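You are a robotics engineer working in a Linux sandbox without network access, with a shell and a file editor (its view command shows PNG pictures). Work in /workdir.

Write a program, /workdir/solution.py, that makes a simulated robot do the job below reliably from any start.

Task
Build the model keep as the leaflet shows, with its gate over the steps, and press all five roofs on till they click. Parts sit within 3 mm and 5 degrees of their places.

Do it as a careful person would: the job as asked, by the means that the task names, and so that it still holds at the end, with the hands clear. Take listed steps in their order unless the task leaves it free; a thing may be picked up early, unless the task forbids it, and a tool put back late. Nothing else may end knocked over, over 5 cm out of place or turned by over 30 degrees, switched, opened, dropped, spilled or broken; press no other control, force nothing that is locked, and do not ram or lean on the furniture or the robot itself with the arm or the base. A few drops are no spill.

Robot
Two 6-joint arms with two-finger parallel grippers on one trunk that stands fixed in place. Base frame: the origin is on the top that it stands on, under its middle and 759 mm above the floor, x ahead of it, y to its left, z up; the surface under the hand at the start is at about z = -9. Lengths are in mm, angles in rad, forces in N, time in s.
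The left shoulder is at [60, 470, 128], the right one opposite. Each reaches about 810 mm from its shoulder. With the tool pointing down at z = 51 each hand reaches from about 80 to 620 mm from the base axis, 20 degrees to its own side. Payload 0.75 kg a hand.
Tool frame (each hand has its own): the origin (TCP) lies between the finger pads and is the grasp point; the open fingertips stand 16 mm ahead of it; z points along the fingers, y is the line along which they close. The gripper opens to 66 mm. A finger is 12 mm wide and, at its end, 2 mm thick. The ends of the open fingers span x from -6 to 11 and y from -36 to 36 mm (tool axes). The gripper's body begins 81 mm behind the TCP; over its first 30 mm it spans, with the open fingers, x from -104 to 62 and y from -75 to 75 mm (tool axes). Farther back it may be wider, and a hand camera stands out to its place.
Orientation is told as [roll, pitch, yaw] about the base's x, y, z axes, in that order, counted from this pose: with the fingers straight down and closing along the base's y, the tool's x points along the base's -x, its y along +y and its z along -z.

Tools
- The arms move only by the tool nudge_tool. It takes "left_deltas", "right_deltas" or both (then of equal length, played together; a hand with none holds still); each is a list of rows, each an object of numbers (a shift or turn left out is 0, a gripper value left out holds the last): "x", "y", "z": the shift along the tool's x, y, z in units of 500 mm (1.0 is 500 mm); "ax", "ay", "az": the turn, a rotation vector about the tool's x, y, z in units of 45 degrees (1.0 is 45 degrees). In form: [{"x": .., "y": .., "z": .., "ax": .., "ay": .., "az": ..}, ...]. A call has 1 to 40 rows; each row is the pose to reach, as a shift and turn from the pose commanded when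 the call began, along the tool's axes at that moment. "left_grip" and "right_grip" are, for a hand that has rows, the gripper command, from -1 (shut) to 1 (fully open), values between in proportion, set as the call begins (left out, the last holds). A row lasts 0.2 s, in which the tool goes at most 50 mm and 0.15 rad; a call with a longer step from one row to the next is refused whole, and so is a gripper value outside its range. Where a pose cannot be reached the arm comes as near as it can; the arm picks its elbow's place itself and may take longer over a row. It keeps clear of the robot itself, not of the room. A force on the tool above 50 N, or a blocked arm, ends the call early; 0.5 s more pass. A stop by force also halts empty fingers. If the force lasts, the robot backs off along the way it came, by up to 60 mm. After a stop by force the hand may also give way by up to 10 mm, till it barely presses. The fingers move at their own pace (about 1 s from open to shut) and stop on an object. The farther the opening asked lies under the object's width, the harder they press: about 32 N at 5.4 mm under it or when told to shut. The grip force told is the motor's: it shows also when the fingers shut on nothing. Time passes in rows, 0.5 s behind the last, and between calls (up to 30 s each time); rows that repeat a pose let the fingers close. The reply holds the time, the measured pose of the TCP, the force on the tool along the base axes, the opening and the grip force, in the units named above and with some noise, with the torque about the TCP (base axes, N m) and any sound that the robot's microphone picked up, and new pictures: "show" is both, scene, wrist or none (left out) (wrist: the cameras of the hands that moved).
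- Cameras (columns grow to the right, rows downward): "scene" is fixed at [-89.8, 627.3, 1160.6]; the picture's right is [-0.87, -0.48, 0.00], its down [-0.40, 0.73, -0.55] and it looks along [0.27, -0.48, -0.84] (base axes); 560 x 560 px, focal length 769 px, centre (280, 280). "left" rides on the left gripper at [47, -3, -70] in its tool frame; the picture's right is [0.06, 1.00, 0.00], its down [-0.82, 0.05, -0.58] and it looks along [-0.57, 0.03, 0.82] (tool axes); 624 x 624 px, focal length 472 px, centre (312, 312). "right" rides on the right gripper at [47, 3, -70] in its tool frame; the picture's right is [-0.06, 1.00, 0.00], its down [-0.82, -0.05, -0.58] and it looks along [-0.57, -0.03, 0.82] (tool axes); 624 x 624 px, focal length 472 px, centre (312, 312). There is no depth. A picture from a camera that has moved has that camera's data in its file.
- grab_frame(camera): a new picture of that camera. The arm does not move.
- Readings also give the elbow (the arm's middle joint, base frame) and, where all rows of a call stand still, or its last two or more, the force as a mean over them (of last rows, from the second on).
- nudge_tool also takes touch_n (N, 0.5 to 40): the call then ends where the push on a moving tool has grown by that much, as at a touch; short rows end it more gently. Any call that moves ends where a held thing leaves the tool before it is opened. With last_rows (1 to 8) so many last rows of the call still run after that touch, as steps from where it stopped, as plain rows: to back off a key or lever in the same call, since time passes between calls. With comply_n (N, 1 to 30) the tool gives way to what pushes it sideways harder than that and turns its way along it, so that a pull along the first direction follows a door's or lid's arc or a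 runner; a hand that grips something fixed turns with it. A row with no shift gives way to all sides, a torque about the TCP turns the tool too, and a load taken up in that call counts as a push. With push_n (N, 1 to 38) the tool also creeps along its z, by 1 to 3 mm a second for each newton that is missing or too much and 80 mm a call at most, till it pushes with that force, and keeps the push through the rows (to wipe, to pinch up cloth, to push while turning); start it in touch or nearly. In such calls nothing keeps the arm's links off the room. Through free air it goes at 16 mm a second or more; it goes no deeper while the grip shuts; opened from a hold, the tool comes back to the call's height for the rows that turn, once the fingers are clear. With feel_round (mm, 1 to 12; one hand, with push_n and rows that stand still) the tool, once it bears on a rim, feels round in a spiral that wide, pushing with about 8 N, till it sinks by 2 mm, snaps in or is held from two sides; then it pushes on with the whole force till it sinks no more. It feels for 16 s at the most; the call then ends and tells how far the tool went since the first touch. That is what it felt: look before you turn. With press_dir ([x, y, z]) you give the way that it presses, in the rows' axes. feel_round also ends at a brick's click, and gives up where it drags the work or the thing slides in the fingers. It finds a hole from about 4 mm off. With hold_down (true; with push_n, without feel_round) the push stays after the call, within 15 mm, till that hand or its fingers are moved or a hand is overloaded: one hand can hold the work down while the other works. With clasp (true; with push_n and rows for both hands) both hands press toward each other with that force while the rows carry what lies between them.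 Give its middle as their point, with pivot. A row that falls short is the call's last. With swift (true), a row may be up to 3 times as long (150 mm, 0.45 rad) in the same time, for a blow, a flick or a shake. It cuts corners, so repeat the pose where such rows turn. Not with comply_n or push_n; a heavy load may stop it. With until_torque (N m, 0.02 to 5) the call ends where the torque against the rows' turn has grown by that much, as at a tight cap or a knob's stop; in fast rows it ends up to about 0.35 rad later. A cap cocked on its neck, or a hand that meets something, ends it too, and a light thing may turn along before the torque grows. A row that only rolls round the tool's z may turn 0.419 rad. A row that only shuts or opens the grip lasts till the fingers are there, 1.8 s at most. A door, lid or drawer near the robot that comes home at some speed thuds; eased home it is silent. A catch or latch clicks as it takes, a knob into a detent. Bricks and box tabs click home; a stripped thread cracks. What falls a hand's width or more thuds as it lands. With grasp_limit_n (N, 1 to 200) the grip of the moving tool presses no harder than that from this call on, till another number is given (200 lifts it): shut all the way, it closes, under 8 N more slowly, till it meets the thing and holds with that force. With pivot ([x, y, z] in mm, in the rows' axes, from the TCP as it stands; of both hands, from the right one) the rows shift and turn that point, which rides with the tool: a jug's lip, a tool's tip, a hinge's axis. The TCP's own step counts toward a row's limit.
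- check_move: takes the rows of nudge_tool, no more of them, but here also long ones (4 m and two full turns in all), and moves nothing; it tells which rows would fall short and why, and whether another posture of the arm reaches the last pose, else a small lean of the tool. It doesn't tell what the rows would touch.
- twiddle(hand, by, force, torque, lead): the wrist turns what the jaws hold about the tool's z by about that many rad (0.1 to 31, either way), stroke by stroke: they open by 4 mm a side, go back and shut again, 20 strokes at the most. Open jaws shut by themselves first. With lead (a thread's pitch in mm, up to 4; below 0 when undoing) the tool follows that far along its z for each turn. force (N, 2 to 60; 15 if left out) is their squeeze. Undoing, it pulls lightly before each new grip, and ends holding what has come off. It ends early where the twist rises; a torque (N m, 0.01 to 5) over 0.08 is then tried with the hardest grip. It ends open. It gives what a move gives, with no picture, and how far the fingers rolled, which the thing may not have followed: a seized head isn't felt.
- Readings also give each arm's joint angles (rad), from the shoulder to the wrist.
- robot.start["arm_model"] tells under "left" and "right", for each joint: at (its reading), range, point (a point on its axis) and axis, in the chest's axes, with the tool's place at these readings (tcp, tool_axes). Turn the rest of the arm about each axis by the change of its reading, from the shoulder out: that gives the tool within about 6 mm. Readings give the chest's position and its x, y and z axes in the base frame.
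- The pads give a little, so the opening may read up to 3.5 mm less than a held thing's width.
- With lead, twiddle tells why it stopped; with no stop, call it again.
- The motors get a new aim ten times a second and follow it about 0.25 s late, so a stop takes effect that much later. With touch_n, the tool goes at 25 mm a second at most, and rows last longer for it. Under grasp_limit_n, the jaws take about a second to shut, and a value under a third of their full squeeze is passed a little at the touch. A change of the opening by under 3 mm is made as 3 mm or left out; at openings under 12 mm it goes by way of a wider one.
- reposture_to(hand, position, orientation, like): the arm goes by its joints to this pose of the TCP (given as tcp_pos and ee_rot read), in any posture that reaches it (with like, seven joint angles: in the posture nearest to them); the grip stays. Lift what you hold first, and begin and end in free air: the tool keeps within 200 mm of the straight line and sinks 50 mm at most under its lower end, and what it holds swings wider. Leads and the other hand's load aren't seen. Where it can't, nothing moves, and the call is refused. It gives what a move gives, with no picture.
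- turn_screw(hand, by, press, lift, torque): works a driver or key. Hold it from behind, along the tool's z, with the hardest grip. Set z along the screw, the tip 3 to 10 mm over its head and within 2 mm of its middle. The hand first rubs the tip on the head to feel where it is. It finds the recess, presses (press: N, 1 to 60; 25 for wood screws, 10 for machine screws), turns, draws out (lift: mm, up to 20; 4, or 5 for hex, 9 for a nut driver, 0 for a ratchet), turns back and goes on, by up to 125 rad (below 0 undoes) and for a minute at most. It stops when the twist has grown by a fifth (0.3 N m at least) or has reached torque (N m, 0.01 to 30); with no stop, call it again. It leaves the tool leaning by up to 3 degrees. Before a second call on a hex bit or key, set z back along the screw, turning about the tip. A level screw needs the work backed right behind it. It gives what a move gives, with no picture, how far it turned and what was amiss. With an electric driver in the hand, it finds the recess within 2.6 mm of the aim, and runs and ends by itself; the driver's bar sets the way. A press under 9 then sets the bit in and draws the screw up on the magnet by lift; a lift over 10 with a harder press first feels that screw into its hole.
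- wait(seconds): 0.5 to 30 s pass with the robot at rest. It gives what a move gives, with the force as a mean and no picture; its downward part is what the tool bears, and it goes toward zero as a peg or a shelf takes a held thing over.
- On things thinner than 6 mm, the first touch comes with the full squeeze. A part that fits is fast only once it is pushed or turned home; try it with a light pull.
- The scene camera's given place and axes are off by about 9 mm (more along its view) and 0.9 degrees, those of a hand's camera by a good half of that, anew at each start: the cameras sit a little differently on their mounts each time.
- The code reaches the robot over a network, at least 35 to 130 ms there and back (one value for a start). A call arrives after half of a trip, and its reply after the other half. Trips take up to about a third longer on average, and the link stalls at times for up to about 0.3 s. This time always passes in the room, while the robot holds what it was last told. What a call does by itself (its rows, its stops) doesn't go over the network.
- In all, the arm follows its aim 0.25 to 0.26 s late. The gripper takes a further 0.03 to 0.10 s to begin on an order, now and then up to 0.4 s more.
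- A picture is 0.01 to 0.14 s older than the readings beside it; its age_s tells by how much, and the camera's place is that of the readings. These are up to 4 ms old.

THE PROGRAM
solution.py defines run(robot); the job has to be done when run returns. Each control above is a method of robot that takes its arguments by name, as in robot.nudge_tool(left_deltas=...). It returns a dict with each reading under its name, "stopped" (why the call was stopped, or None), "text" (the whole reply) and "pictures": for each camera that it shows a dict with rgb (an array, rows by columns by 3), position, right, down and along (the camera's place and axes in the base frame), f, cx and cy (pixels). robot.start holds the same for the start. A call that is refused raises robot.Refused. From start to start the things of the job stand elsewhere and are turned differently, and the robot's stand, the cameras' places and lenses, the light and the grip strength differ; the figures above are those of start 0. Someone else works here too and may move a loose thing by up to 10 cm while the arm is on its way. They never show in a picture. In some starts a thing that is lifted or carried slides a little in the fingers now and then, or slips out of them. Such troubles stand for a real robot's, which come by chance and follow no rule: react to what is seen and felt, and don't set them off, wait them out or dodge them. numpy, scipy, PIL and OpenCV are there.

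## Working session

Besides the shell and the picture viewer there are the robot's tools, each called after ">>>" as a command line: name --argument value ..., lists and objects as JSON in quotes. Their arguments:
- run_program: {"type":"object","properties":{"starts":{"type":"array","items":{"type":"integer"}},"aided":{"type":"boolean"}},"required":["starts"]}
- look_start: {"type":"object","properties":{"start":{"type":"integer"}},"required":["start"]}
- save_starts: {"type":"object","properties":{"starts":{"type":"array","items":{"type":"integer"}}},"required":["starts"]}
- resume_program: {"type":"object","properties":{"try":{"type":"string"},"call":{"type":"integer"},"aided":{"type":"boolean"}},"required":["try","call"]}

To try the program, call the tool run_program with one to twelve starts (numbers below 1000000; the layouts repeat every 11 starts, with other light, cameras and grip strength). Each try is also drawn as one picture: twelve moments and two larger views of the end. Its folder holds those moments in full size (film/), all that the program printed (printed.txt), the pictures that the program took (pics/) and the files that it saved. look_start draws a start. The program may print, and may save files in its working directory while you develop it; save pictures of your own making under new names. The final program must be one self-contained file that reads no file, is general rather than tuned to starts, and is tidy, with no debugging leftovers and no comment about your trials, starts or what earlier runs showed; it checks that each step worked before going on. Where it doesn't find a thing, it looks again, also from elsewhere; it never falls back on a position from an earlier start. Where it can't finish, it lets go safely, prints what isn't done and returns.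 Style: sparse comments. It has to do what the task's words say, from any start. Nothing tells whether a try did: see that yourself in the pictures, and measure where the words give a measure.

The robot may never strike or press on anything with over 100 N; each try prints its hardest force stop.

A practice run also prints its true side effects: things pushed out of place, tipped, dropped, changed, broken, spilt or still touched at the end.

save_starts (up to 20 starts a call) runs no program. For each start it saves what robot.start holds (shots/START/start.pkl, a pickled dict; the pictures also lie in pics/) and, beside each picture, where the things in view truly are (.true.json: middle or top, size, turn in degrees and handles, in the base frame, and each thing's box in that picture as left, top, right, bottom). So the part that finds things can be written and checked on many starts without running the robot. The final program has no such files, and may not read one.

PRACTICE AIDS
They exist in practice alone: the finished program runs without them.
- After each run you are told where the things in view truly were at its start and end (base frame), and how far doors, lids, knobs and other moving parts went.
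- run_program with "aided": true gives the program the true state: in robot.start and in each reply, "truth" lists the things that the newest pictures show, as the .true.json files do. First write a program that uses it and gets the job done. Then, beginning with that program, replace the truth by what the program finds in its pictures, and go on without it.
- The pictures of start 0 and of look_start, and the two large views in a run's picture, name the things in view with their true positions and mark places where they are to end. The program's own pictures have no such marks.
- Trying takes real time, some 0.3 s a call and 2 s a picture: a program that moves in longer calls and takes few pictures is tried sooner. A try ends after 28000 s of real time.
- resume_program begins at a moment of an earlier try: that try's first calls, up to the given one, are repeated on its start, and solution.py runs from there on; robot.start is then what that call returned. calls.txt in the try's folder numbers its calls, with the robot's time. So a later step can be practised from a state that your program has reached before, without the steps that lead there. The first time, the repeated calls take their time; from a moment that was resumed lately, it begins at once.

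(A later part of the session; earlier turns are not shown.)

```bash
cd /workdir && cat src/g_room.py src/h_plan.py
```

```text
# ---------------------------------------------------------------- the workplace

SLOP = spread(0.12, 0.1, 0.6, 0.6)  # of a calibrated hand's pose
LIFTS = (0, 20, 45, 75, 110, 150, 200)


def clearance(points, bodies, limit):
    gap = limit
    low, high = points.min(0) - limit, points.max(0) + limit
    for body in bodies:
        corners = body.corners
        if (corners.max(0) > low).all() and (corners.min(0) < high).all():
            gap = body.distance(points, gap)
    return gap


def overlaps(part, others, depth=2.0):
    return clearance(part.outside(np.vstack([part.shape.cloud, part.shape.cores])), others, 0) < -depth


class Workplace:
    """Where things are, and how the hands get about among them."""

    def __init__(self, robot):
        self.left, self.right = self.hands = Hand(robot, 'left'), Hand(robot, 'right')
        self.left.other, self.right.other = self.right, self.left
        self.base = Body('base', base_shape(), shift(290, -30, 15), scale=1.04)
        self.loose, self.built, self.fixed = [], [], [Body('trunk', trunk_shape())]
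        self.clutter = np.zeros((0, 3))  # points on rims, holders and whatever else is no part
        self.leads = []  # spots where something may have changed
        self.vantages = []  # headings from which the watching hand has looked at the present step
        self.usual_match = 0.9

    @property
    def scale(self):
        return self.base.scale

    @property
    def floor(self):
        return self.base.at[2] - TRAY_DEPTH * self.scale

    @property
    def table(self):
        return self.base.at[2] - BASE_HEIGHT * self.scale

    @property
    def things(self):
        return [self.base] + self.built + self.loose

    def obstacles(self, but=None):
        return [body for body in self.things + self.fixed if body is not but]

    def missing(self, kind):
        return kind.count - sum(part.kind is kind for part in self.loose + self.built)

    def is_clear(self, hand, pose, bodies, gap):
        points = carry(pose, hand.cloud(FULL_OPENING))
        return points[:, 2].min() > self.floor + gap and clearance(points, bodies, gap + 1) > gap

    def route(self, hand, goal, opening):
        """Stations by which the hand, with what it holds, gets to the goal over all that is in the way."""
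        cloud = hand.cloud(max(hand.opening, opening or 0))
        if hand.held:
            cloud = np.vstack([cloud, hand.wrist.inside(hand.held.outside(hand.held.shape.cloud))])
        bodies, arm = self.obstacles(hand.held), hand.other.solids()
        berth = min(clearance(carry(pose, cloud), arm, 25) for pose in [hand.pose] + [goal] * bool(hand.other.held)) - 2
        ground = self.floor + max([12] + [np.ptp(kind.shape.corners[:, 2]) for kind in KINDS if self.missing(kind)])
        best = (4, None)
        for up, down in sorted(itertools.product(LIFTS, repeat=2), key=sum):
            first, second = shift(z=up) @ hand.pose, shift(z=down) @ goal
            if min(hand.room(first), hand.room(second)) < min(0, hand.room(hand.pose)):
                continue
            across, gap = [first] + hand.way(first, second, 15), 18
            for pose in across[-1:] + across:
                points = carry(pose, cloud)
                gap = min(clearance(points, bodies, gap), points[:, 2].min() - ground)
                if gap <= best[0]:
                    break
            else:
                poses = hand.way(second, goal, 25) + across + hand.way(hand.pose, first, 25)
                if all(clearance(carry(pose, cloud), arm, 25) > berth for pose in poses):
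                    best = gap, [first] * (up > 0) + [second] * (down > 0) + [goal]
            if best[0] > 17:
                break
        return best[1]

    def travel(self, hand, goal, opening=None, make_way=True):
        stations = self.route(hand, goal, opening)
        if not stations and make_way and not hand.other.held:
            self.withdraw(hand.other)
            stations = self.route(hand, goal, opening)
        if not stations:
            raise Trouble('there is no free way for the hand')
        hand.move(*stations, opening=opening)

    def withdraw(self, hand):
        self.vantages = []
        self.travel(hand, rest_pose(hand), make_way=False)

    def circle(self, centre, distance):
        """Views of a spot from all round."""
        hand, views = self.left if centre[1] > 0 else self.right, []
        outward = np.arctan2(*(centre - hand.shoulder)[1::-1])
        if np.linalg.norm((hand.other.wrist.at - centre)[:2]) < 300:
            self.withdraw(hand.other)
        for yaw in np.linspace(125, -125, 6) * DEG * hand.sign:
            for farther, lean in itertools.product((0, 40, 80, 120), (0, -12)):
                pose = within_reach(hand, gaze(centre, outward + yaw, lean * DEG, distance + farther, 0.22))
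                if self.is_clear(hand, pose, self.obstacles() + hand.other.solids(), 28):
                    self.travel(hand, pose, FULL_OPENING)
                    views.append(hand.look())
                    break
        return views

    def locate(self, views, part):
        """Fits a part to the views; returns its likeness, or nan if too little of it is in sight."""
        fit = Fit(views, [part], {part: part.doubt()}, self.things + part.holders(), tries=8)
        likeness = fit.likeness(part) if fit.count(part) > 80 else np.nan
        if not likeness > 0.45:
            fit.undo()
        return likeness - (0 if part.upright else 0.06)

    def resting(self, views, kind, centre, radius):
        """Guesses at parts of this kind that rest squarely on the level of the centre."""
        size = np.hypot(*carry(kind.rests[-1], kind.shape.corners)[:, :2].T).max()
        yaws = np.arange(-np.pi / kind.turns, np.pi / kind.turns, 3 / size) if kind.turns else [0]
        for rest in kind.rests:
            model = Part(kind, shift(*centre + rest[:3, 3] * (self.scale - 1)) @ rest, self.scale)
            guesses, sure = [], []
            for _, pose in search(views, model, model.holders(), radius, yaws, 60):
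                part = Part(kind, pose, self.scale)
                if len(guesses) < self.missing(kind) + 6 and not overlaps(part, self.things + sure):
                    guesses.append(part)
                    sure += [part] * (self.locate(views, part) > 0.65)
            yield from guesses

    def fallen(self, views, kind, relief):
        """Guesses at parts of this kind that lie any way."""
        parts = (Part(kind, pose, self.scale) for pose in relief.guesses(kind.shape, self.scale))
        for part in itertools.islice((part for part in parts if not overlaps(part, self.things, 5)), 30):
            Fit(views, [part], {part: spread(5, 5 if kind.turns else 0, 3, 3)}, self.things, tries=16)
            yield part

    def adopt(self, views, guesses, least):
        """Adds the right guesses to the loose parts, the clearest first, as they may hide the others."""
        parts = []
        for enough in np.linspace(0.8, least, 4):
            rated = [(self.locate(views, part), part) for part in guesses if self.missing(part.kind)]
            guesses = []
            for likeness, part in sorted((pair for pair in rated if pair[0] > 0.42), key=lambda pair: -pair[0]):
                if self.missing(part.kind) and not overlaps(part, self.things) and part.corners[:, 2].min() > self.table - 4:
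                    (parts if likeness > enough else guesses).append(part)
                    self.loose += [part] * (part in parts)
            if parts:
                free = {**{part: part.doubt() / 3 for part in parts}, **{view.wrist: SLOP for view in views}}
                Fit(views, parts, free, self.things, tries=1)
        for part in parts:
            if part.kind is DECK and roughness(views, part, 0) < roughness(views, part, QUARTER):
                part.local = part.local @ turn_z(QUARTER)
        return parts

    def scan(self, centre, radius, thorough):
        """Checks the loose parts round a spot, and seeks the missing ones there."""
        def near(points):
            return np.linalg.norm((points - centre)[..., :2], axis=-1) < radius

        def wanted():
            return [kind for kind in KINDS if self.missing(kind)]

        views = self.circle(np.r_[centre[:2], self.floor + 20], 130 + radius)
        if len(views) < 3:
            return
        guesses = [part for part in self.loose if near(part.at) and self.locate(views, part) < 0.58]
        self.loose = [part for part in self.loose if part not in guesses]
        self.leads += [part.at for part in guesses]
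        for kind, level in itertools.product(wanted(), [self.floor] + [self.table, self.base.at[2]] * thorough):
            guesses += self.resting(views, kind, np.r_[centre[:2], level], radius)
        self.adopt(views, guesses, 0.72 if thorough else 0.62)
        relief = Relief(views, np.r_[centre[:2], self.table - 2], radius, 140)
        while thorough and wanted():
            relief.erase(self.things)
            fallen = [part for kind in wanted() for part in self.fallen(views, kind, relief)]
            if not self.adopt(views, [part for part in guesses if part not in self.loose] + fallen, 0.62):
                break
        points = relief.tops[relief.tops[:, 2] > self.floor + 3]
        for body in self.things:
            points = points[body.shape.gaps(body.inside(points)) > 4]
        self.clutter = np.vstack([self.clutter[~near(self.clutter)], points])

    def survey(self):
        """Looks over the trays on both sides of the base, and keeps the hands off the leaflet behind them."""
        for hand in self.hands:
            self.scan(self.base.at + [45, 285 * hand.sign, 0], 200, thorough=False)
        frame = turn_z(np.median([wrap(yaw_of(body.pose), QUARTER) for body in self.things]))
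        rear = max(carry(inv(frame), body.corners)[:, 0].max() for body in self.things)
        self.fixed.append(Body('leaflet', leaflet_shape(), frame @ shift(rear + 25, frame[:3, 1] @ self.base.at, self.table)))
        self.seek()

    def seek(self):
        """Looks where something has changed, and then farther and farther off till no part is missing."""
        start = self.leads[0] if self.leads else self.base.at + [50, 250, 0]
        spots = [self.base.at + [x, y, 0] for x in (-60, 110) for y in range(-340, 341, 170)]
        spots.sort(key=lambda spot: np.linalg.norm(spot - start))
        seen = []
        while (self.leads and not seen) or (any(map(self.missing, KINDS)) and spots):
            spot = (self.leads or spots).pop(0)
            if all(np.linalg.norm((spot - other)[:2]) > 45 for other in seen):
                self.scan(spot, 125, thorough=True)
                seen.append(spot)
        self.leads = []

    def lose(self, part):
        self.leads.append(part.at)
        self.loose.remove(part)

    def look_at_keep(self):
        """Takes a picture with each hand, and brings the keep's and the hands' poses into line with them."""
        views = [hand.look() for hand in self.hands]
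        keep, start = [self.base] + self.built, self.base.local
        held = [hand.held for hand in self.hands if hand.held]

        def guesses():
            yield start, spread(0, 0.7, 1.5, 0.1)
            yield start, spread(0, 2, 5, 0.1)
            for _, pose in search(views, self.base, self.built, 110, np.arange(-30, 31, 2) * DEG, 3, held):
                yield pose, spread(0, 1, 2, 0.1)

        best = None
        for self.base.local, doubt in guesses():
            fit = Fit(views, keep, {self.base: doubt, **{view.wrist: SLOP for view in views}}, self.things)
            fit.undo()
            self.base.local = start
            if not best or fit.match(*keep) > best.match(*keep) + 0.01:
                best = fit
            if best.match(*keep) > self.usual_match - 0.04:
                break
        if best.match(*keep) < 0.65:
            raise Trouble('the keep is not to be seen')
        best.redo()
        self.usual_match = max(best.match(*keep), 0.8)
        return views


# ---------------------------------------------------------------- planning

@dataclass(eq=False)
class Place:
    """Where a part belongs on the base or on another place's part; entry is how far above that it engages."""
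    name: str
    kind: Kind
    on: object
    local: np.ndarray
    entry: float
    part: Part = None

    @property
    def host(self):
        return self.on.part if isinstance(self.on, Place) else self.on

    @property
    def pose(self):
        return self.host.pose @ self.local

    @property
    def headroom(self):
        return max(self.entry + 20, 50, 0 if self.entry else 115 - self.local[2, 3])

    @property
    def clicks(self):
        return self.kind in (ROOF, BIG_ROOF) and self.entry > 0

    def poses(self):
        return [self.pose @ twin for twin in self.kind.twins]

    def nearest(self, pose):
        """Of the ways in which a part fits here, the one turned least from this pose."""
        yaw = yaw_of(inv(self.pose) @ pose)
        return self.pose @ turn_z(yaw - wrap(yaw, 2 * np.pi / self.kind.turns) if self.kind.turns else yaw)


def leaflet_steps(base):
    def place(name, kind, on, at, entry, yaw=0.0):
        return Place(name, kind, on, shift(*np.multiply(at, base.scale)) @ turn_z(yaw), entry * base.scale)

    def panel(side, kind, z):
        x, y = sides[side]
        return place(f'{side} {kind.name}', kind, base, (x * SOCKET_AT, y * SOCKET_AT, z), TOWER_HEIGHT - z, y * QUARTER)

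    corners = {'back right': (1, -1), 'front right': (-1, -1), 'back left': (1, 1), 'front left': (-1, 1)}
    sides = {'right': (0, -1), 'back': (1, 0), 'left': (0, 1), 'front': (-1, 0)}
    towers = {name: place(f'{name} tower', TOWER, base, (x * SOCKET_AT, y * SOCKET_AT, 0), TOWER_PEG)
              for name, (x, y) in corners.items()}
    walls = [panel(side, GATE if side == 'front' else WALL, 0) for side in sides]
    deck = place('deck', DECK, base, (0, 0, WALL_HEIGHT), TOWER_HEIGHT - WALL_HEIGHT)
    battlements = [panel(side, BATTLEMENT, WALL_HEIGHT + DECK_HEIGHT) for side in sides]
    beacon = place('beacon tower', BEACON, deck, (0, 0, COLLAR_HEIGHT), BEACON_PEG)
    roofs = [place(f'{name} roof', ROOF, towers[name], (0, 0, TOWER_HEIGHT), STUD_HEIGHT) for name in reversed(towers)]
    big_roof = place('big roof', BIG_ROOF, beacon, (0, 0, BEACON_HEIGHT), STUD_HEIGHT)
    flag = place('flag', FLAG, big_roof, (0, 0, FERRULE_HEIGHT - FLAG_DEPTH), FLAG_DEPTH)
    return [*towers.values(), *walls, deck, *battlements, beacon, *roofs, big_roof, flag]


@dataclass(eq=False)
class Transfer:
    """One way to take a part at one pose and bring it to another; tool is the hand's pose in the part's frame."""
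    cost: float
    hand: Hand
    part: Part
    tool: np.ndarray
    width: float
    start: np.ndarray
    end: np.ndarray
    after: 'Transfer' = None  # the transfer from whose hand the part is taken over

    @property
    def opening(self):
        return min(self.width + 13, FULL_OPENING)

    def stations(self):
        """The hand's poses to look at the part, just clear of it, and round it."""
        grasp = self.start @ self.tool
        x, y = grasp[:3, 0], grasp[:3, 1]
        up = self.start[:3, 2] if self.after else UP
        back = unit(up - (up @ y) * y)
        rise = ((carry(self.start, self.part.shape.corners * self.part.scale) - carry(grasp, PAD)) @ back).max() + 10
        return shift(*25 * unit(x - (x @ back) * back) + (rise + 20) * back) @ grasp, shift(*rise * back) @ grasp, grasp


def strain(hand, pose, headroom):
    """How awkward the pose, and the way down to it, are for the arm."""
    room = min(hand.room(pose), hand.room(shift(z=headroom) @ pose))
    if room < 0.1:
        return np.inf
    lean = np.arccos(np.clip(-pose[2, 2], -1, 1)) * (1.5 if pose[2, 0] > 0 else 0.75)
    return 3 * max(0, 0.35 - room) + 0.15 * hand.joints(pose)[5] ** 2 + lean


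class Planner(Workplace):
    """Chooses hands and grips."""

    def crowding(self, transfer, pose):
        """The cost of what is near the open hand round the part at this pose."""
        part, tool = Part(transfer.part.kind, pose, self.scale), pose @ transfer.tool
        points = carry(tool, transfer.hand.cloud(transfer.opening))
        if part.distance(points, 2) < 1 or points[:, 2].min() < part.corners[:, 2].min() - 0.5:
            return np.inf
        gap = clearance(points, self.obstacles(transfer.part), 10)
        clutter = self.clutter[np.linalg.norm(self.clutter - tool[:3, 3], axis=1) < 70]
        fingers = transfer.hand.solids(tool, transfer.opening)[:2]
        touching = sum((finger.shape.gaps(finger.inside(clutter)) < 2.5).sum() for finger in fingers)
        return np.inf if gap < 1.5 else (10 - gap) / 12 + min(touching / 12, 1.5)

    def transfers(self, parts, ends, headroom, hands, step=5):
        """The ways to bring one of the parts to one of the poses from above, the easiest first."""
        known, heap = {}, []

        def once(function, key, *arguments):
            if key not in known:
                known[key] = function(*arguments)
            return known[key]

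        def effort(hand, pose, height):
            steep = pose[2, 2] < -0.45 and pose[2, 0] < 0.7
            return once(strain, (hand, height, pose.round(2).tobytes()), hand, pose, height) if steep else np.inf

        for part in parts:
            kind = part.kind
            buried = overlaps(Part(kind, shift(z=8) @ part.pose, self.scale), [p for p in self.loose if p is not part])
            for (point, frame, width), lean in itertools.product(kind.pinches + kind.rescues * (not part.upright),
                                                                 np.arange(-180, 180, step) * DEG):
                tool = shift(*np.multiply(point, self.scale)) @ frame @ heading(0, lean) @ shift(*-PAD)
                for hand in hands:
                    cost = effort(hand, part.pose @ tool, 70)
                    if cost < np.inf:
                        cost += 3 * buried + np.linalg.norm(np.subtract(point, kind.pinches[0][0])) / 40
                        for end in ends:
                            total = cost + effort(hand, end @ tool, headroom)
                            if total < np.inf:
                                option = Transfer(total, hand, part, tool, width * self.scale, part.pose, end)
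                                heapq.heappush(heap, (total, len(heap), False, option))
        while heap and heap[0][0] < np.inf:
            _, number, complete, option = heapq.heappop(heap)
            if complete:
                yield option
                continue
            for pose in (option.start, option.end):
                option.cost += once(self.crowding, (option.part, (pose @ option.tool).round(2).tobytes()), option, pose)
            heapq.heappush(heap, (option.cost, number, True, option))

    def meeting(self, first, second):
        """A pose in the air at which the part can pass from the first hand to the second, or None."""
        stations = replace(second, start=np.eye(4)).stations()
        giver = first.hand.solids(first.tool, first.opening)[:3]
        checks = [(stations[2], second.opening, 5), (stations[1], FULL_OPENING, 5), (stations[0], FULL_OPENING, 15),
                  ((stations[1] + stations[2]) / 2, second.opening, 5)]
        if any(clearance(carry(pose, second.hand.cloud(opening)), giver, gap + 1) < gap for pose, opening, gap in checks):
            return None
        random = np.random.default_rng(0)
        down = unit(first.tool[:3, 2] + 1.3 * second.tool[:3, 2])
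        level = twist(np.r_[unit(np.cross(UP, down)) * np.arccos(-down[2]), 0, 0, 0])
        holds = [(first.hand, first.tool), (second.hand, second.tool), (second.hand, stations[0]),
                 (first.hand, first.tool @ shift(z=-60))]
        poses = [shift(*self.base.at + random.uniform((-90, -240, 70), (60, 240, 300))) @ turn_z(random.uniform(0, 2 * np.pi))
                 @ twist(random.normal(size=6) * spread(12)) @ level for _ in range(800)]
        costs = np.array([pose[2, 3] / 80 + sum(strain(hand, pose @ tool, 30) for hand, tool in holds) for pose in poses])
        for pose in (poses[k] for k in np.argsort(costs) if costs[k] < np.inf):
            arms = [hand.solids(pose @ tool) for hand, tool in holds[:2]]
            if (all(self.is_clear(hand, pose @ tool, self.obstacles(first.part), 45) for hand, tool in holds)
                    and all(clearance(a[3].outside(a[3].shape.cloud), b, 31) > 30 for a, b in (arms, arms[::-1]))):
                return pose
        return None

    def relay(self, parts, place):
        """A transfer to the place that begins in the air, where the other hand has brought the part, or None."""
        stand_in, pairs = Part(place.kind, place.pose, self.scale), []
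        twins = place.kind.twins[::1 if place.kind.turns else 2]
        for hand in self.hands:
            seconds = list(itertools.islice(self.transfers([stand_in], [place.pose], place.headroom, [hand], 15), 30))
            for part in parts:
                firsts = itertools.islice(self.transfers([part], [part.pose], 70, [hand.other], 15), 50)
                pairs += itertools.product(firsts, seconds, twins)
        for first, second, twin in sorted(pairs, key=lambda pair: pair[0].cost + pair[1].cost):
            second = replace(second, part=first.part, tool=twin @ second.tool, end=second.end @ inv(twin), after=first)
            first.end = second.start = self.meeting(first, second)
            if second.start is not None:
                return second
        return None

    def benches(self, kind):
        """Places in the middle of the keep where a part can stand till it is taken with a better grip."""
        height = (WALL_HEIGHT + COLLAR_HEIGHT) * any(part.kind is DECK for part in self.built) + kind.rests[0][2, 3]
        for yaw in np.array([0, 90, 45, -45]) * DEG:
            bench = Place('bench', kind, self.base, shift(z=height * self.scale) @ turn_z(yaw), 0)
            if kind not in (BEACON, FLAG) and not overlaps(Part(kind, bench.pose, self.scale), self.built):
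                yield bench

    def plan(self, place):
        """The transfer that next brings a part toward its place, and where it leaves it."""
        def easiest(parts, goal):
            return next(self.transfers(parts, goal.poses(), goal.headroom, self.hands), None)

        parts = [part for part in self.loose if part.kind is place.kind]
        parts = [part for part in parts if np.abs(self.base.inside(part.corners)[:, :2]).max(1).min() < 85] or parts
        if not parts:
            raise Trouble(f'no {place.kind.name} is to be found')
        direct = easiest(parts, place)
        options = [(direct.cost, direct, place)] if direct else []
        if not direct or direct.cost > 2:
            for bench in self.benches(place.kind):
                first = easiest(parts, bench)
                second = first and easiest([Part(place.kind, bench.pose, self.scale)], place)
                options += [(first.cost + second.cost + 1, first, bench)] if second else []
        if options:
            return min(options, key=lambda option: option[0])[1:]
        transfer = self.relay(parts, place)
        if not transfer:
            raise Trouble(f'no {place.kind.name} can be brought there')
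        return transfer, place
```

```bash
cd /workdir && cat dev/hook.py dev/load.py dev/ed.py dev/fall.py dev/tools.py; cat dev/lg.sh dev/sum.sh; ls runs
```

```text
# ==== dev hooks
import pickle, time, traceback, sys
np.set_printoptions(suppress=True, linewidth=200, precision=1)
_LOG = open('dev.txt', 'w'); _N = [0]; _T0 = time.time(); _B = []; _TAG = ['']
def log(*a): print(f'[{_N[0]}]', *a, file=_LOG, flush=True)
def _d(T): return untwist(T) / [DEG, DEG, DEG, 1, 1, 1]
class _Robot:
    def __init__(s, r): s.r = r; s.start = r.start; s.Refused = r.Refused
    def __getattr__(s, n):
        f = getattr(s.r, n)
        def g(**k):
            _N[0] += 1; o = f(**k); s.last = o
            if o.get('stopped'): log('  STOP time', o['time'], {h.side: (h.pose[:3, 3], o[h.side + '_tcp_pos'], h.held and h.held.name) for h in _B[0].hands if h.side + '_deltas' in k})
            for l in o.get('text', '').split('\n'):
                if not l.startswith(('time', 'left_', 'right_', 'chest', 'left joints', 'right joints', 'taken')) and l: log('  TEXT', l[:250])
            return o
        return g
def _state(b, full=False):
    bodies = b.things
    return dict(clutter=b.clutter[:len(b.clutter) * full].astype('f4'), fixed=[f.pose for f in b.fixed], scale=b.scale, casts={h.side: list(h.casts) for h in b.hands}, arms={h.side: (h.errors, h.mount, h.given_mount, h.aim, h.pose, h.opening, h.pinch.local) for h in b.hands},
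                things=[(t.name, t.pose, 'built' if t in b.built else next((h.side for h in b.hands if h.held is t), 'loose'), bodies.index(t.parent) if t.parent in bodies else -1) for t in bodies])
_look = Hand.look
def _dlook(s):
    v = _look(s); v.n = _N[0]
    pickle.dump(dict(n=v.n, side=s.side, q=s.q, wrist=s.wrist.local, mount=s.mount, opening=s.opening, truth=s.robot.last.get('truth'), tag=_TAG[0] + ' ' + sys._getframe(2).f_code.co_name, state=_state(_B[0])), open('views.pkl', 'ab'))
    return v
Hand.look = _dlook
_send = Hand.send
def _dsend(s, aims, opening=None, **k):
    q0 = s.q; who = [sys._getframe(i).f_code.co_name for i in (1, 2, 3)]
    try: _send(s, aims, opening, **k)
    finally:
        r = s.reply
        pickle.dump(dict(n=_N[0], side=s.side, q0=q0, aims=np.array(aims[-4:]), aim=s.inverse(s.aim), q=s.q, F=r[s.side + '_wrist_force'], M=r[s.side + '_ft_torque'], w=s.opening, who=who, held=s.held and s.held.name), open('moves.pkl', 'ab'))
        if getattr(s, 'goal', None) is not None: log('    ', who[0] if who[0] != 'move' else who[1], 'aim', (s.true_pose(aims[-1] + s.sag(aims[-1])) - s.goal)[:3, 3] @ _B[0].base.pose[:3, :3] if aims else '', 'at', (s.pose - s.goal)[:3, 3] @ _B[0].base.pose[:3, :3], 'F', np.array(r[s.side + '_wrist_force']), 'w', s.opening)
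Hand.send = _dsend
_reset = Hand.reset
def _dreset(s, pose):
    _reset(s, pose); log('  reset', s.side, _d(inv(pose) @ s.pose))
Hand.reset = _dreset
_init = Builder.__init__
def _dinit(s, robot):
    _B.append(s); _init(s, _Robot(robot))
Builder.__init__ = _dinit
_fit = Fit.__init__
def _dfit(s, views, bodies, free, *a, **k):
    _fit(s, views, bodies, free, *a, **k); who = sys._getframe(1).f_code.co_name
    if who not in ('locate', 'adopt', 'measure_mount', 'sight_base', 'fallen', 'measure_held'):
        log('  fit', who, bodies[0].name, s.count(*bodies), 'match %.2f' % s.match(*bodies), 'like %.2f' % s.likeness(bodies[0]), *[f'{n.name} {_d(inv(o) @ n.local)}' for n, o in s.origin.items()])
Fit.__init__ = _dfit
def _wrap(name, before=None, after=None):
    f = getattr(Builder, name, None)
    if f is None: return
    def g(s, *a, **k):
        if before: before(s, *a)
        try: o = f(s, *a, **k)
        except Trouble as t:
            if not hasattr(t, 'told'): t.told = 1; log('TROUBLE', name, t)
            raise
        finally:
            if name in ('lower', 'press'): a[0].goal = None
        if after: after(s, o, *a)
        return o
    setattr(Builder, name, g)
def _co(s, t, p):
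    _TAG[0] = p.name; T = t.end @ t.tool
    if t.after: log('RELAY', t.after.hand.side, carry(t.after.tool, PAD), _d(t.after.tool), 'meet', _d(t.start))
    log('==', p.name, t.hand.side, t.part.name, t.part.at, 'cost %.2f' % t.cost, 'lean %.0f' % (np.arcsin(-t.tool[2, 0]) / DEG), 'pinch', carry(t.tool, PAD), 'q', t.hand.joints(T), 'room %.2f' % t.hand.room(T), 't %.0f cpu %.0f' % (time.time() - _T0, time.process_time()))
    pickle.dump((_N[0], p.name, _state(s, True)), open('states.pkl', 'ab'))
_wrap('carry_out', _co)
_wrap('take', None, lambda s, o, t: log('  took w', t.hand.opening, 'of %.1f' % t.width, _d(shift(*-PAD) @ t.hand.pinch.local), t.hand.reply[t.hand.side + '_grip_force']))
Builder.press = (lambda f: lambda s, *a: f(*a))(Builder.press)
for _n in ('lower', 'press'): _wrap(_n, lambda s, h, goal, *a: setattr(h, 'goal', goal), lambda s, o, *a, _n=_n: log('  ' + _n, '->', a[0].snapped if o is None else round(o, 1)))
for _n in ('fill', 'seat', 'travel', 'inspect', 'deliver', 'compose', 'let_go', 'seek'): _wrap(_n)
_wrap('plan', lambda s, p: pickle.dump((_N[0], p.name, _state(s, True)), open('plans.pkl', 'ab')))
_wrap('press_slopes', lambda s, t: log('SLOPES'))
_wrap('watch', None, lambda s, o, t, p: log('  watch', s.vantages, t.hand.other.pose[:3, 3], 'worker yaw %.0f' % (np.arctan2(*-(t.end @ t.tool)[1::-1, 0]) / DEG)))
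_wrap('scan', lambda s, c, r: log('SCAN', c, r), lambda s, o, *a: log('missing', {k.name: s.missing(k) for k in KINDS if s.missing(k)}, 'clutter', len(s.clutter), 'cpu %.0f' % time.process_time()))
def _like(s, v, p):
    f = Fit.__new__(Fit); _fit(f, v, [p], {p: spread()}, s.things + p.holders(), 1); return f.likeness(p)
_wrap('adopt', None, lambda s, o, v, *a: log('  found', *[f'{p.name} {p.at.round().tolist()} {yaw_of(p.pose) / DEG:.0f} t{np.arccos(min(1, p.pose[2, 2])) / DEG:.0f} L{_like(s, v, p):.2f};' for p in o]))
_wrap('measure_held', lambda s, h, v: setattr(h, 'was', h.held.pose), lambda s, o, h, v: log('  SLID' if np.abs(_d(inv(h.was) @ h.held.pose)).max() > 3 else '  held', h.held.name, _d(inv(h.was) @ h.held.pose), 'L%.2f' % _like(s, v, h.held)))
_adj = adjust; _M = [0]
def adjust(*a): _M[0] = _adj(*a); return _M[0]
_cal = calibrate
def calibrate(hands, base):
    m = _cal(hands, base); log('cal', m, _M[0], base.at, '%.1f %.4f' % (yaw_of(base.pose) / DEG, base.scale)); return m
_run = run
def run(robot):
    try: _run(robot)
    except Exception:
        log(traceback.format_exc()); print(traceback.format_exc()[-100:])
    log('END built', len(_B[0].built), 't %.0f cpu %.0f' % (time.time() - _T0, time.process_time())); print('built', len(_B[0].built))
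exec(open('/workdir/dev/tools.py').read())
import json
def load(run):
    f=open(run+'/views.pkl','rb'); R=[]
    while True:
        try: R.append(pickle.load(f))
        except EOFError: break
    P=sorted([p for p in glob.glob(run+'/pics/*.png') if not os.path.basename(p).startswith('000')],key=lambda p:int(os.path.basename(p).split('_')[0]))
    if len(P)!=len(R): print('pics',len(P),'views',len(R))
    for r,p in zip(R,P): r['file']=p
    return R
FS={k:finger_shape(k) for k in (1,-1)}
def mkview(r):
    j=json.load(open(r['file'][:-4]+'.json'))
    rgb=cv2.imread(r['file'])[...,::-1]
    w=Body('wrist',None,r['wrist'].copy())
    v=View(dict(rgb=rgb,f=j['f'],cx=312,cy=312),w,r['mount'].copy(),[Body('finger',s,shift(y=k*r['opening']/2),w) for k,s in FS.items()])
    v.n=r['n']; v.tag=r['tag']; v.side=r['side']
    return v
def plain(vs,cols=3,box=None,zoom=1):
    ims=[]
    for v in vs:
        im=draw(v,[],box,zoom); cv2.putText(im,f'{v.n} {v.tag}',(3,14),0,0.5,(0,255,255),1); ims.append(im)
    mont(ims,cols)
def seq(p):
    f=open(p,'rb'); R=[]
    while True:
        try: R.append(pickle.load(f))
        except EOFError: return R
class FakeRobot:
    start=pickle.load(open('/workdir/shots/0/start.pkl','rb'))
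    class Refused(Exception): pass
def restore(st):
    b=Builder(FakeRobot()); S=b.base.scale=st['scale']; K={k.name:k for k in KINDS}
    for h in b.hands:
        h.errors,h.mount,h.given_mount,h.aim,h.pose,h.opening,h.pinch.local=st['arms'][h.side]
        h.q=h.joints(h.pose); h.wrist.local=h.pose; h.casts=st.get('casts',{}).get(h.side,[0.04])
    bodies=[b.base]+[Part(K[n],T,S) for n,T,_,_ in st['things'][1:]]; b.base.local=st['things'][0][1]
    for p,(n,T,w,par) in list(zip(bodies,st['things']))[1:]:
        if par>=0: p.put(T,bodies[par])
        (b.built if w=='built' else b.loose).append(p)
        if w in('left','right'): h=getattr(b,w); h.load=Transfer(0,h,p,inv(T)@h.pose,h.opening,T,T); p.put(T,h.pinch)
    b.clutter=st.get('clutter',b.clutter); b.fixed+=[Body('leaflet',leaflet_shape(),T) for T in st.get('fixed',[])[1:]]; b.places=leaflet_steps(b.base)
    for pl,p in zip(b.places,b.built): pl.part=p
    return b
def mkview(r,b=None):
    j=json.load(open(r['file'][:-4]+'.json')); pic=dict(rgb=cv2.imread(r['file'])[...,::-1],f=j['f'],cx=312,cy=312)
    if b is None and 'state' in r: b=restore(r['state'])
    if b is not None: h=getattr(b,r['side']); v=View(pic,h.wrist,h.mount,h.solids()[:2]+h.other.solids(),np.median(h.casts or [0],axis=0)); v.b=b
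    else:
        w=Body('wrist',None,r['wrist'].copy()); v=View(pic,w,r['mount'].copy(),[Body('finger',s,shift(y=k*r['opening']/2),w) for k,s in FS.items()])
    v.n=r['n']; v.tag=r['tag']; v.side=r['side']
    return v
def edit(path,*pairs):
    s=open('/workdir/'+path).read()
    for a,b in zip(pairs[::2],pairs[1::2]):
        if isinstance(a,tuple):
            i=s.index(a[0]); j=s.index(a[1],i+1) if a[1] else len(s); s=s[:i]+b+s[j:]
        else:
            assert a in s,(path,a); s=s.replace(a,b)
    open('/workdir/'+path,'w').write(s)
exec(open('/workdir/dev/load.py').read())
import time
def cases():
    for run in ('012_start4','012_start17','012_start20'):
        R=load('/workdir/runs/'+run); D=[r for r in R if r['tag'].startswith('drop')]
        for k in range(0,len(D),6): yield run[9:]+'/'+str(D[k+2]['n']),D[k:k+6]
def setup(rs):
    b=restore(rs[-1]['state']); vs=[mkview(r) for r in rs]
    for v in vs:
        if not np.ndim(v.cast): v.cast=np.array([v.cast,{'4':-.02,'17':-.03,'20':-.1}[rs[0]['file'].split('start')[1].split('/')[0]]])
    t=rs[0]['tag'].split(); c=np.array([float(t[-3]),float(t[-2]),b.floor]); kind={k.name:k for k in KINDS}[' '.join(t[1:-3])]
    truth={}
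    for r in rs:
        for x in r['truth'] or []: truth[(x['name'],)+tuple(np.round(np.array(x['centre'])/3))]=x
    return b,vs,c,kind,list(truth.values())
import sys, glob, pickle, os
os.environ.setdefault('OMP_NUM_THREADS','1'); os.environ.setdefault('OPENBLAS_NUM_THREADS','1')
for _f in sorted(glob.glob('/workdir/src/*.py')): exec(compile(open(_f).read(),_f,'exec'))
from scipy.spatial import cKDTree
import scipy.sparse as sp
np.set_printoptions(suppress=True,linewidth=200,precision=2)
def draw(view,traces,box=None,zoom=1,flip=True):
    x0,y0,x1,y1=box or (0,0,624,624)
    M=np.array([[zoom,0,-x0*zoom+(zoom-1)/2],[0,zoom,-y0*zoom+(zoom-1)/2]],float)
    im=cv2.warpAffine(np.ascontiguousarray(view.rgb[...,::-1]),M,(int(round((x1-x0)*zoom)),int(round((y1-y0)*zoom))),flags=cv2.INTER_CUBIC)
    for t in traces:
        if t.view is not view or not len(t.points): continue
        if not hasattr(t,'offset'): t.probe(4)
        for p,s in zip(t.pixels,t.support()):
            q=(M@[p[0],p[1],1])*16
            cv2.circle(im,(int(q[0]),int(q[1])),18,(0,255,0) if s>.5 else (255,0,255),-1,cv2.LINE_AA,4)
    return np.ascontiguousarray(im[::-1,::-1]) if flip else im
def crop(view,traces,size=600,pad=15,show=True):
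    P=np.vstack([t.pixels for t in traces if t.view is view]); c=(P.min(0)+P.max(0))/2; h=(P.max(0)-P.min(0)).max()/2+pad
    return draw(view,traces if show else [],(c[0]-h,c[1]-h,c[0]+h,c[1]+h),size/(2*h))
def mont(ims,cols=3,out='/workdir/pics/a.png'):
    ims=list(ims)
    while len(ims)%cols: ims.append(ims[0]*0)
    cv2.imwrite(out,np.vstack([np.hstack(ims[i:i+cols]) for i in range(0,len(ims),cols)]))
def fit_params(make,par,psig,pairs,free,others,reaches=(8,6,4,3,3,3),quiet=False):
    """make(par)->{name:shape}; pairs: (view, body)"""
    par=dict(par); p0=dict(par); keys=[k for k in par if psig.get(k,psig.get('*',0))>0]
    sig=np.array([psig.get(k,psig.get('*')) for k in keys]); nodes=list(free); total=np.zeros(len(keys)+6*len(nodes))
    for reach in reaches:
        S=make(par); SP=[make({**par,k:par[k]+1e-4}) for k in keys]
        for b in {b for v,b in pairs}|set(others):
            if b.name in S: b.shape=S[b.name]
        JJ=[];TT=[]
        for v,b in pairs:
            t=Trace(v,b,others)
            if not len(t.points): continue
            t.probe(reach); J=np.zeros((len(t.points),len(total)),'f4')
            if b.name in S:
                eye=b.inside(v.camera.at); m0=b.shape.marks_from(eye); idx=cKDTree(m0[:,:6]).query(t.marks[:,:6])[1]
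                for k in range(len(keys)):
                    m1=SP[k][b.name].marks_from(eye)
                    if len(m1)==len(m0): J[:,k]=(((m1-m0)[idx,:3]@b.pose[:3,:3].T)*b.scale*t.pull).sum(1)/1e-4*sig[k]
            for n in set(b.chain()+v.camera.chain())&set(nodes):
                k=len(keys)+6*nodes.index(n); J[:,k:k+6]=t.jacobian({n:free[n]})
            JJ.append(sp.csr_matrix(J));TT.append(t)
        J=sp.vstack(JJ).tocsr().astype(float); off=np.vstack([t.offset for t in TT]); st=np.vstack([t.strength for t in TT]); x=total*0; i=np.arange(len(off))
        for w in np.geomspace(max(reach/2,1.2),1.0,8):
            miss=off-(J@x)[:,None]; vote=st/(1+(miss/w)**2)**2; k=vote.argmax(1); wt=vote[i,k]/max(w,1.4)**2
            H=(J.T@sp.diags(wt)@J).toarray()+np.eye(len(x)); x=x+np.linalg.solve(H,J.T@(wt*miss[i,k])-total-x)
        total+=x
        for k,n in enumerate(keys): par[n]+=x[k]*sig[k]
        for k,n in enumerate(nodes): n.local=n.local@twist(x[len(keys)+6*k:][:6]*free[n])
    sd=np.sqrt(np.diag(np.linalg.inv(H)))[:len(keys)]*sig
    if not quiet: print(' '.join(f'{k}={par[k]:.2f}({e:.2f})' for k,e in zip(keys,sd)),'| n',len(off),'match %.2f'%np.mean(np.concatenate([t.support() for t in TT])),'mad %.2f'%np.median(abs(miss[i,vote.argmax(1)])))
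    return par,TT
# usage: lg.sh run from to
awk -v a=$2 -v b=$3 '/^\[/{n=substr($1,2,length($1)-2)+0; if(n>=a&&n<=b)print}' /workdir/runs/$1/dev.txt | grep -v Traceback | sed 's/ wrist \[.*//; s/  */ /g; s/\[ /[/g; s/ \]/]/g; s/ t [0-9]* cpu.*//' | cut -c1-${4:-150}
# usage: sum.sh NNN
for d in /workdir/runs/$1_*; do echo "## $(basename $d) $(grep -h END $d/dev.txt)"; grep -h -E "TROUBLE|SLID|SLOPES|RELAY|Error|missing \{'.*\}|cal False" $d/dev.txt | tail -n +2 | sed 's/  */ /g; s/\[ /[/g; s/ \]/]/g; s/; the commanded.*//' | cut -c1-${2:-90}; done
002_start1
003_start0
004_start0
004_start2
005_start3
005_start4
005_start5
006_start5
007_start5
008_start0
008_start3
008_start5
009_start0
009_start1
009_start3
009_start5
010_start2
010_start4
010_start6
010_start7
011_start10
011_start11
011_start12
011_start13
011_start14
011_start15
011_start16
011_start4
011_start5
011_start6
011_start8
011_start9
012_start14
012_start17
012_start20
012_start4
013_start13
013_start14
013_start8
```

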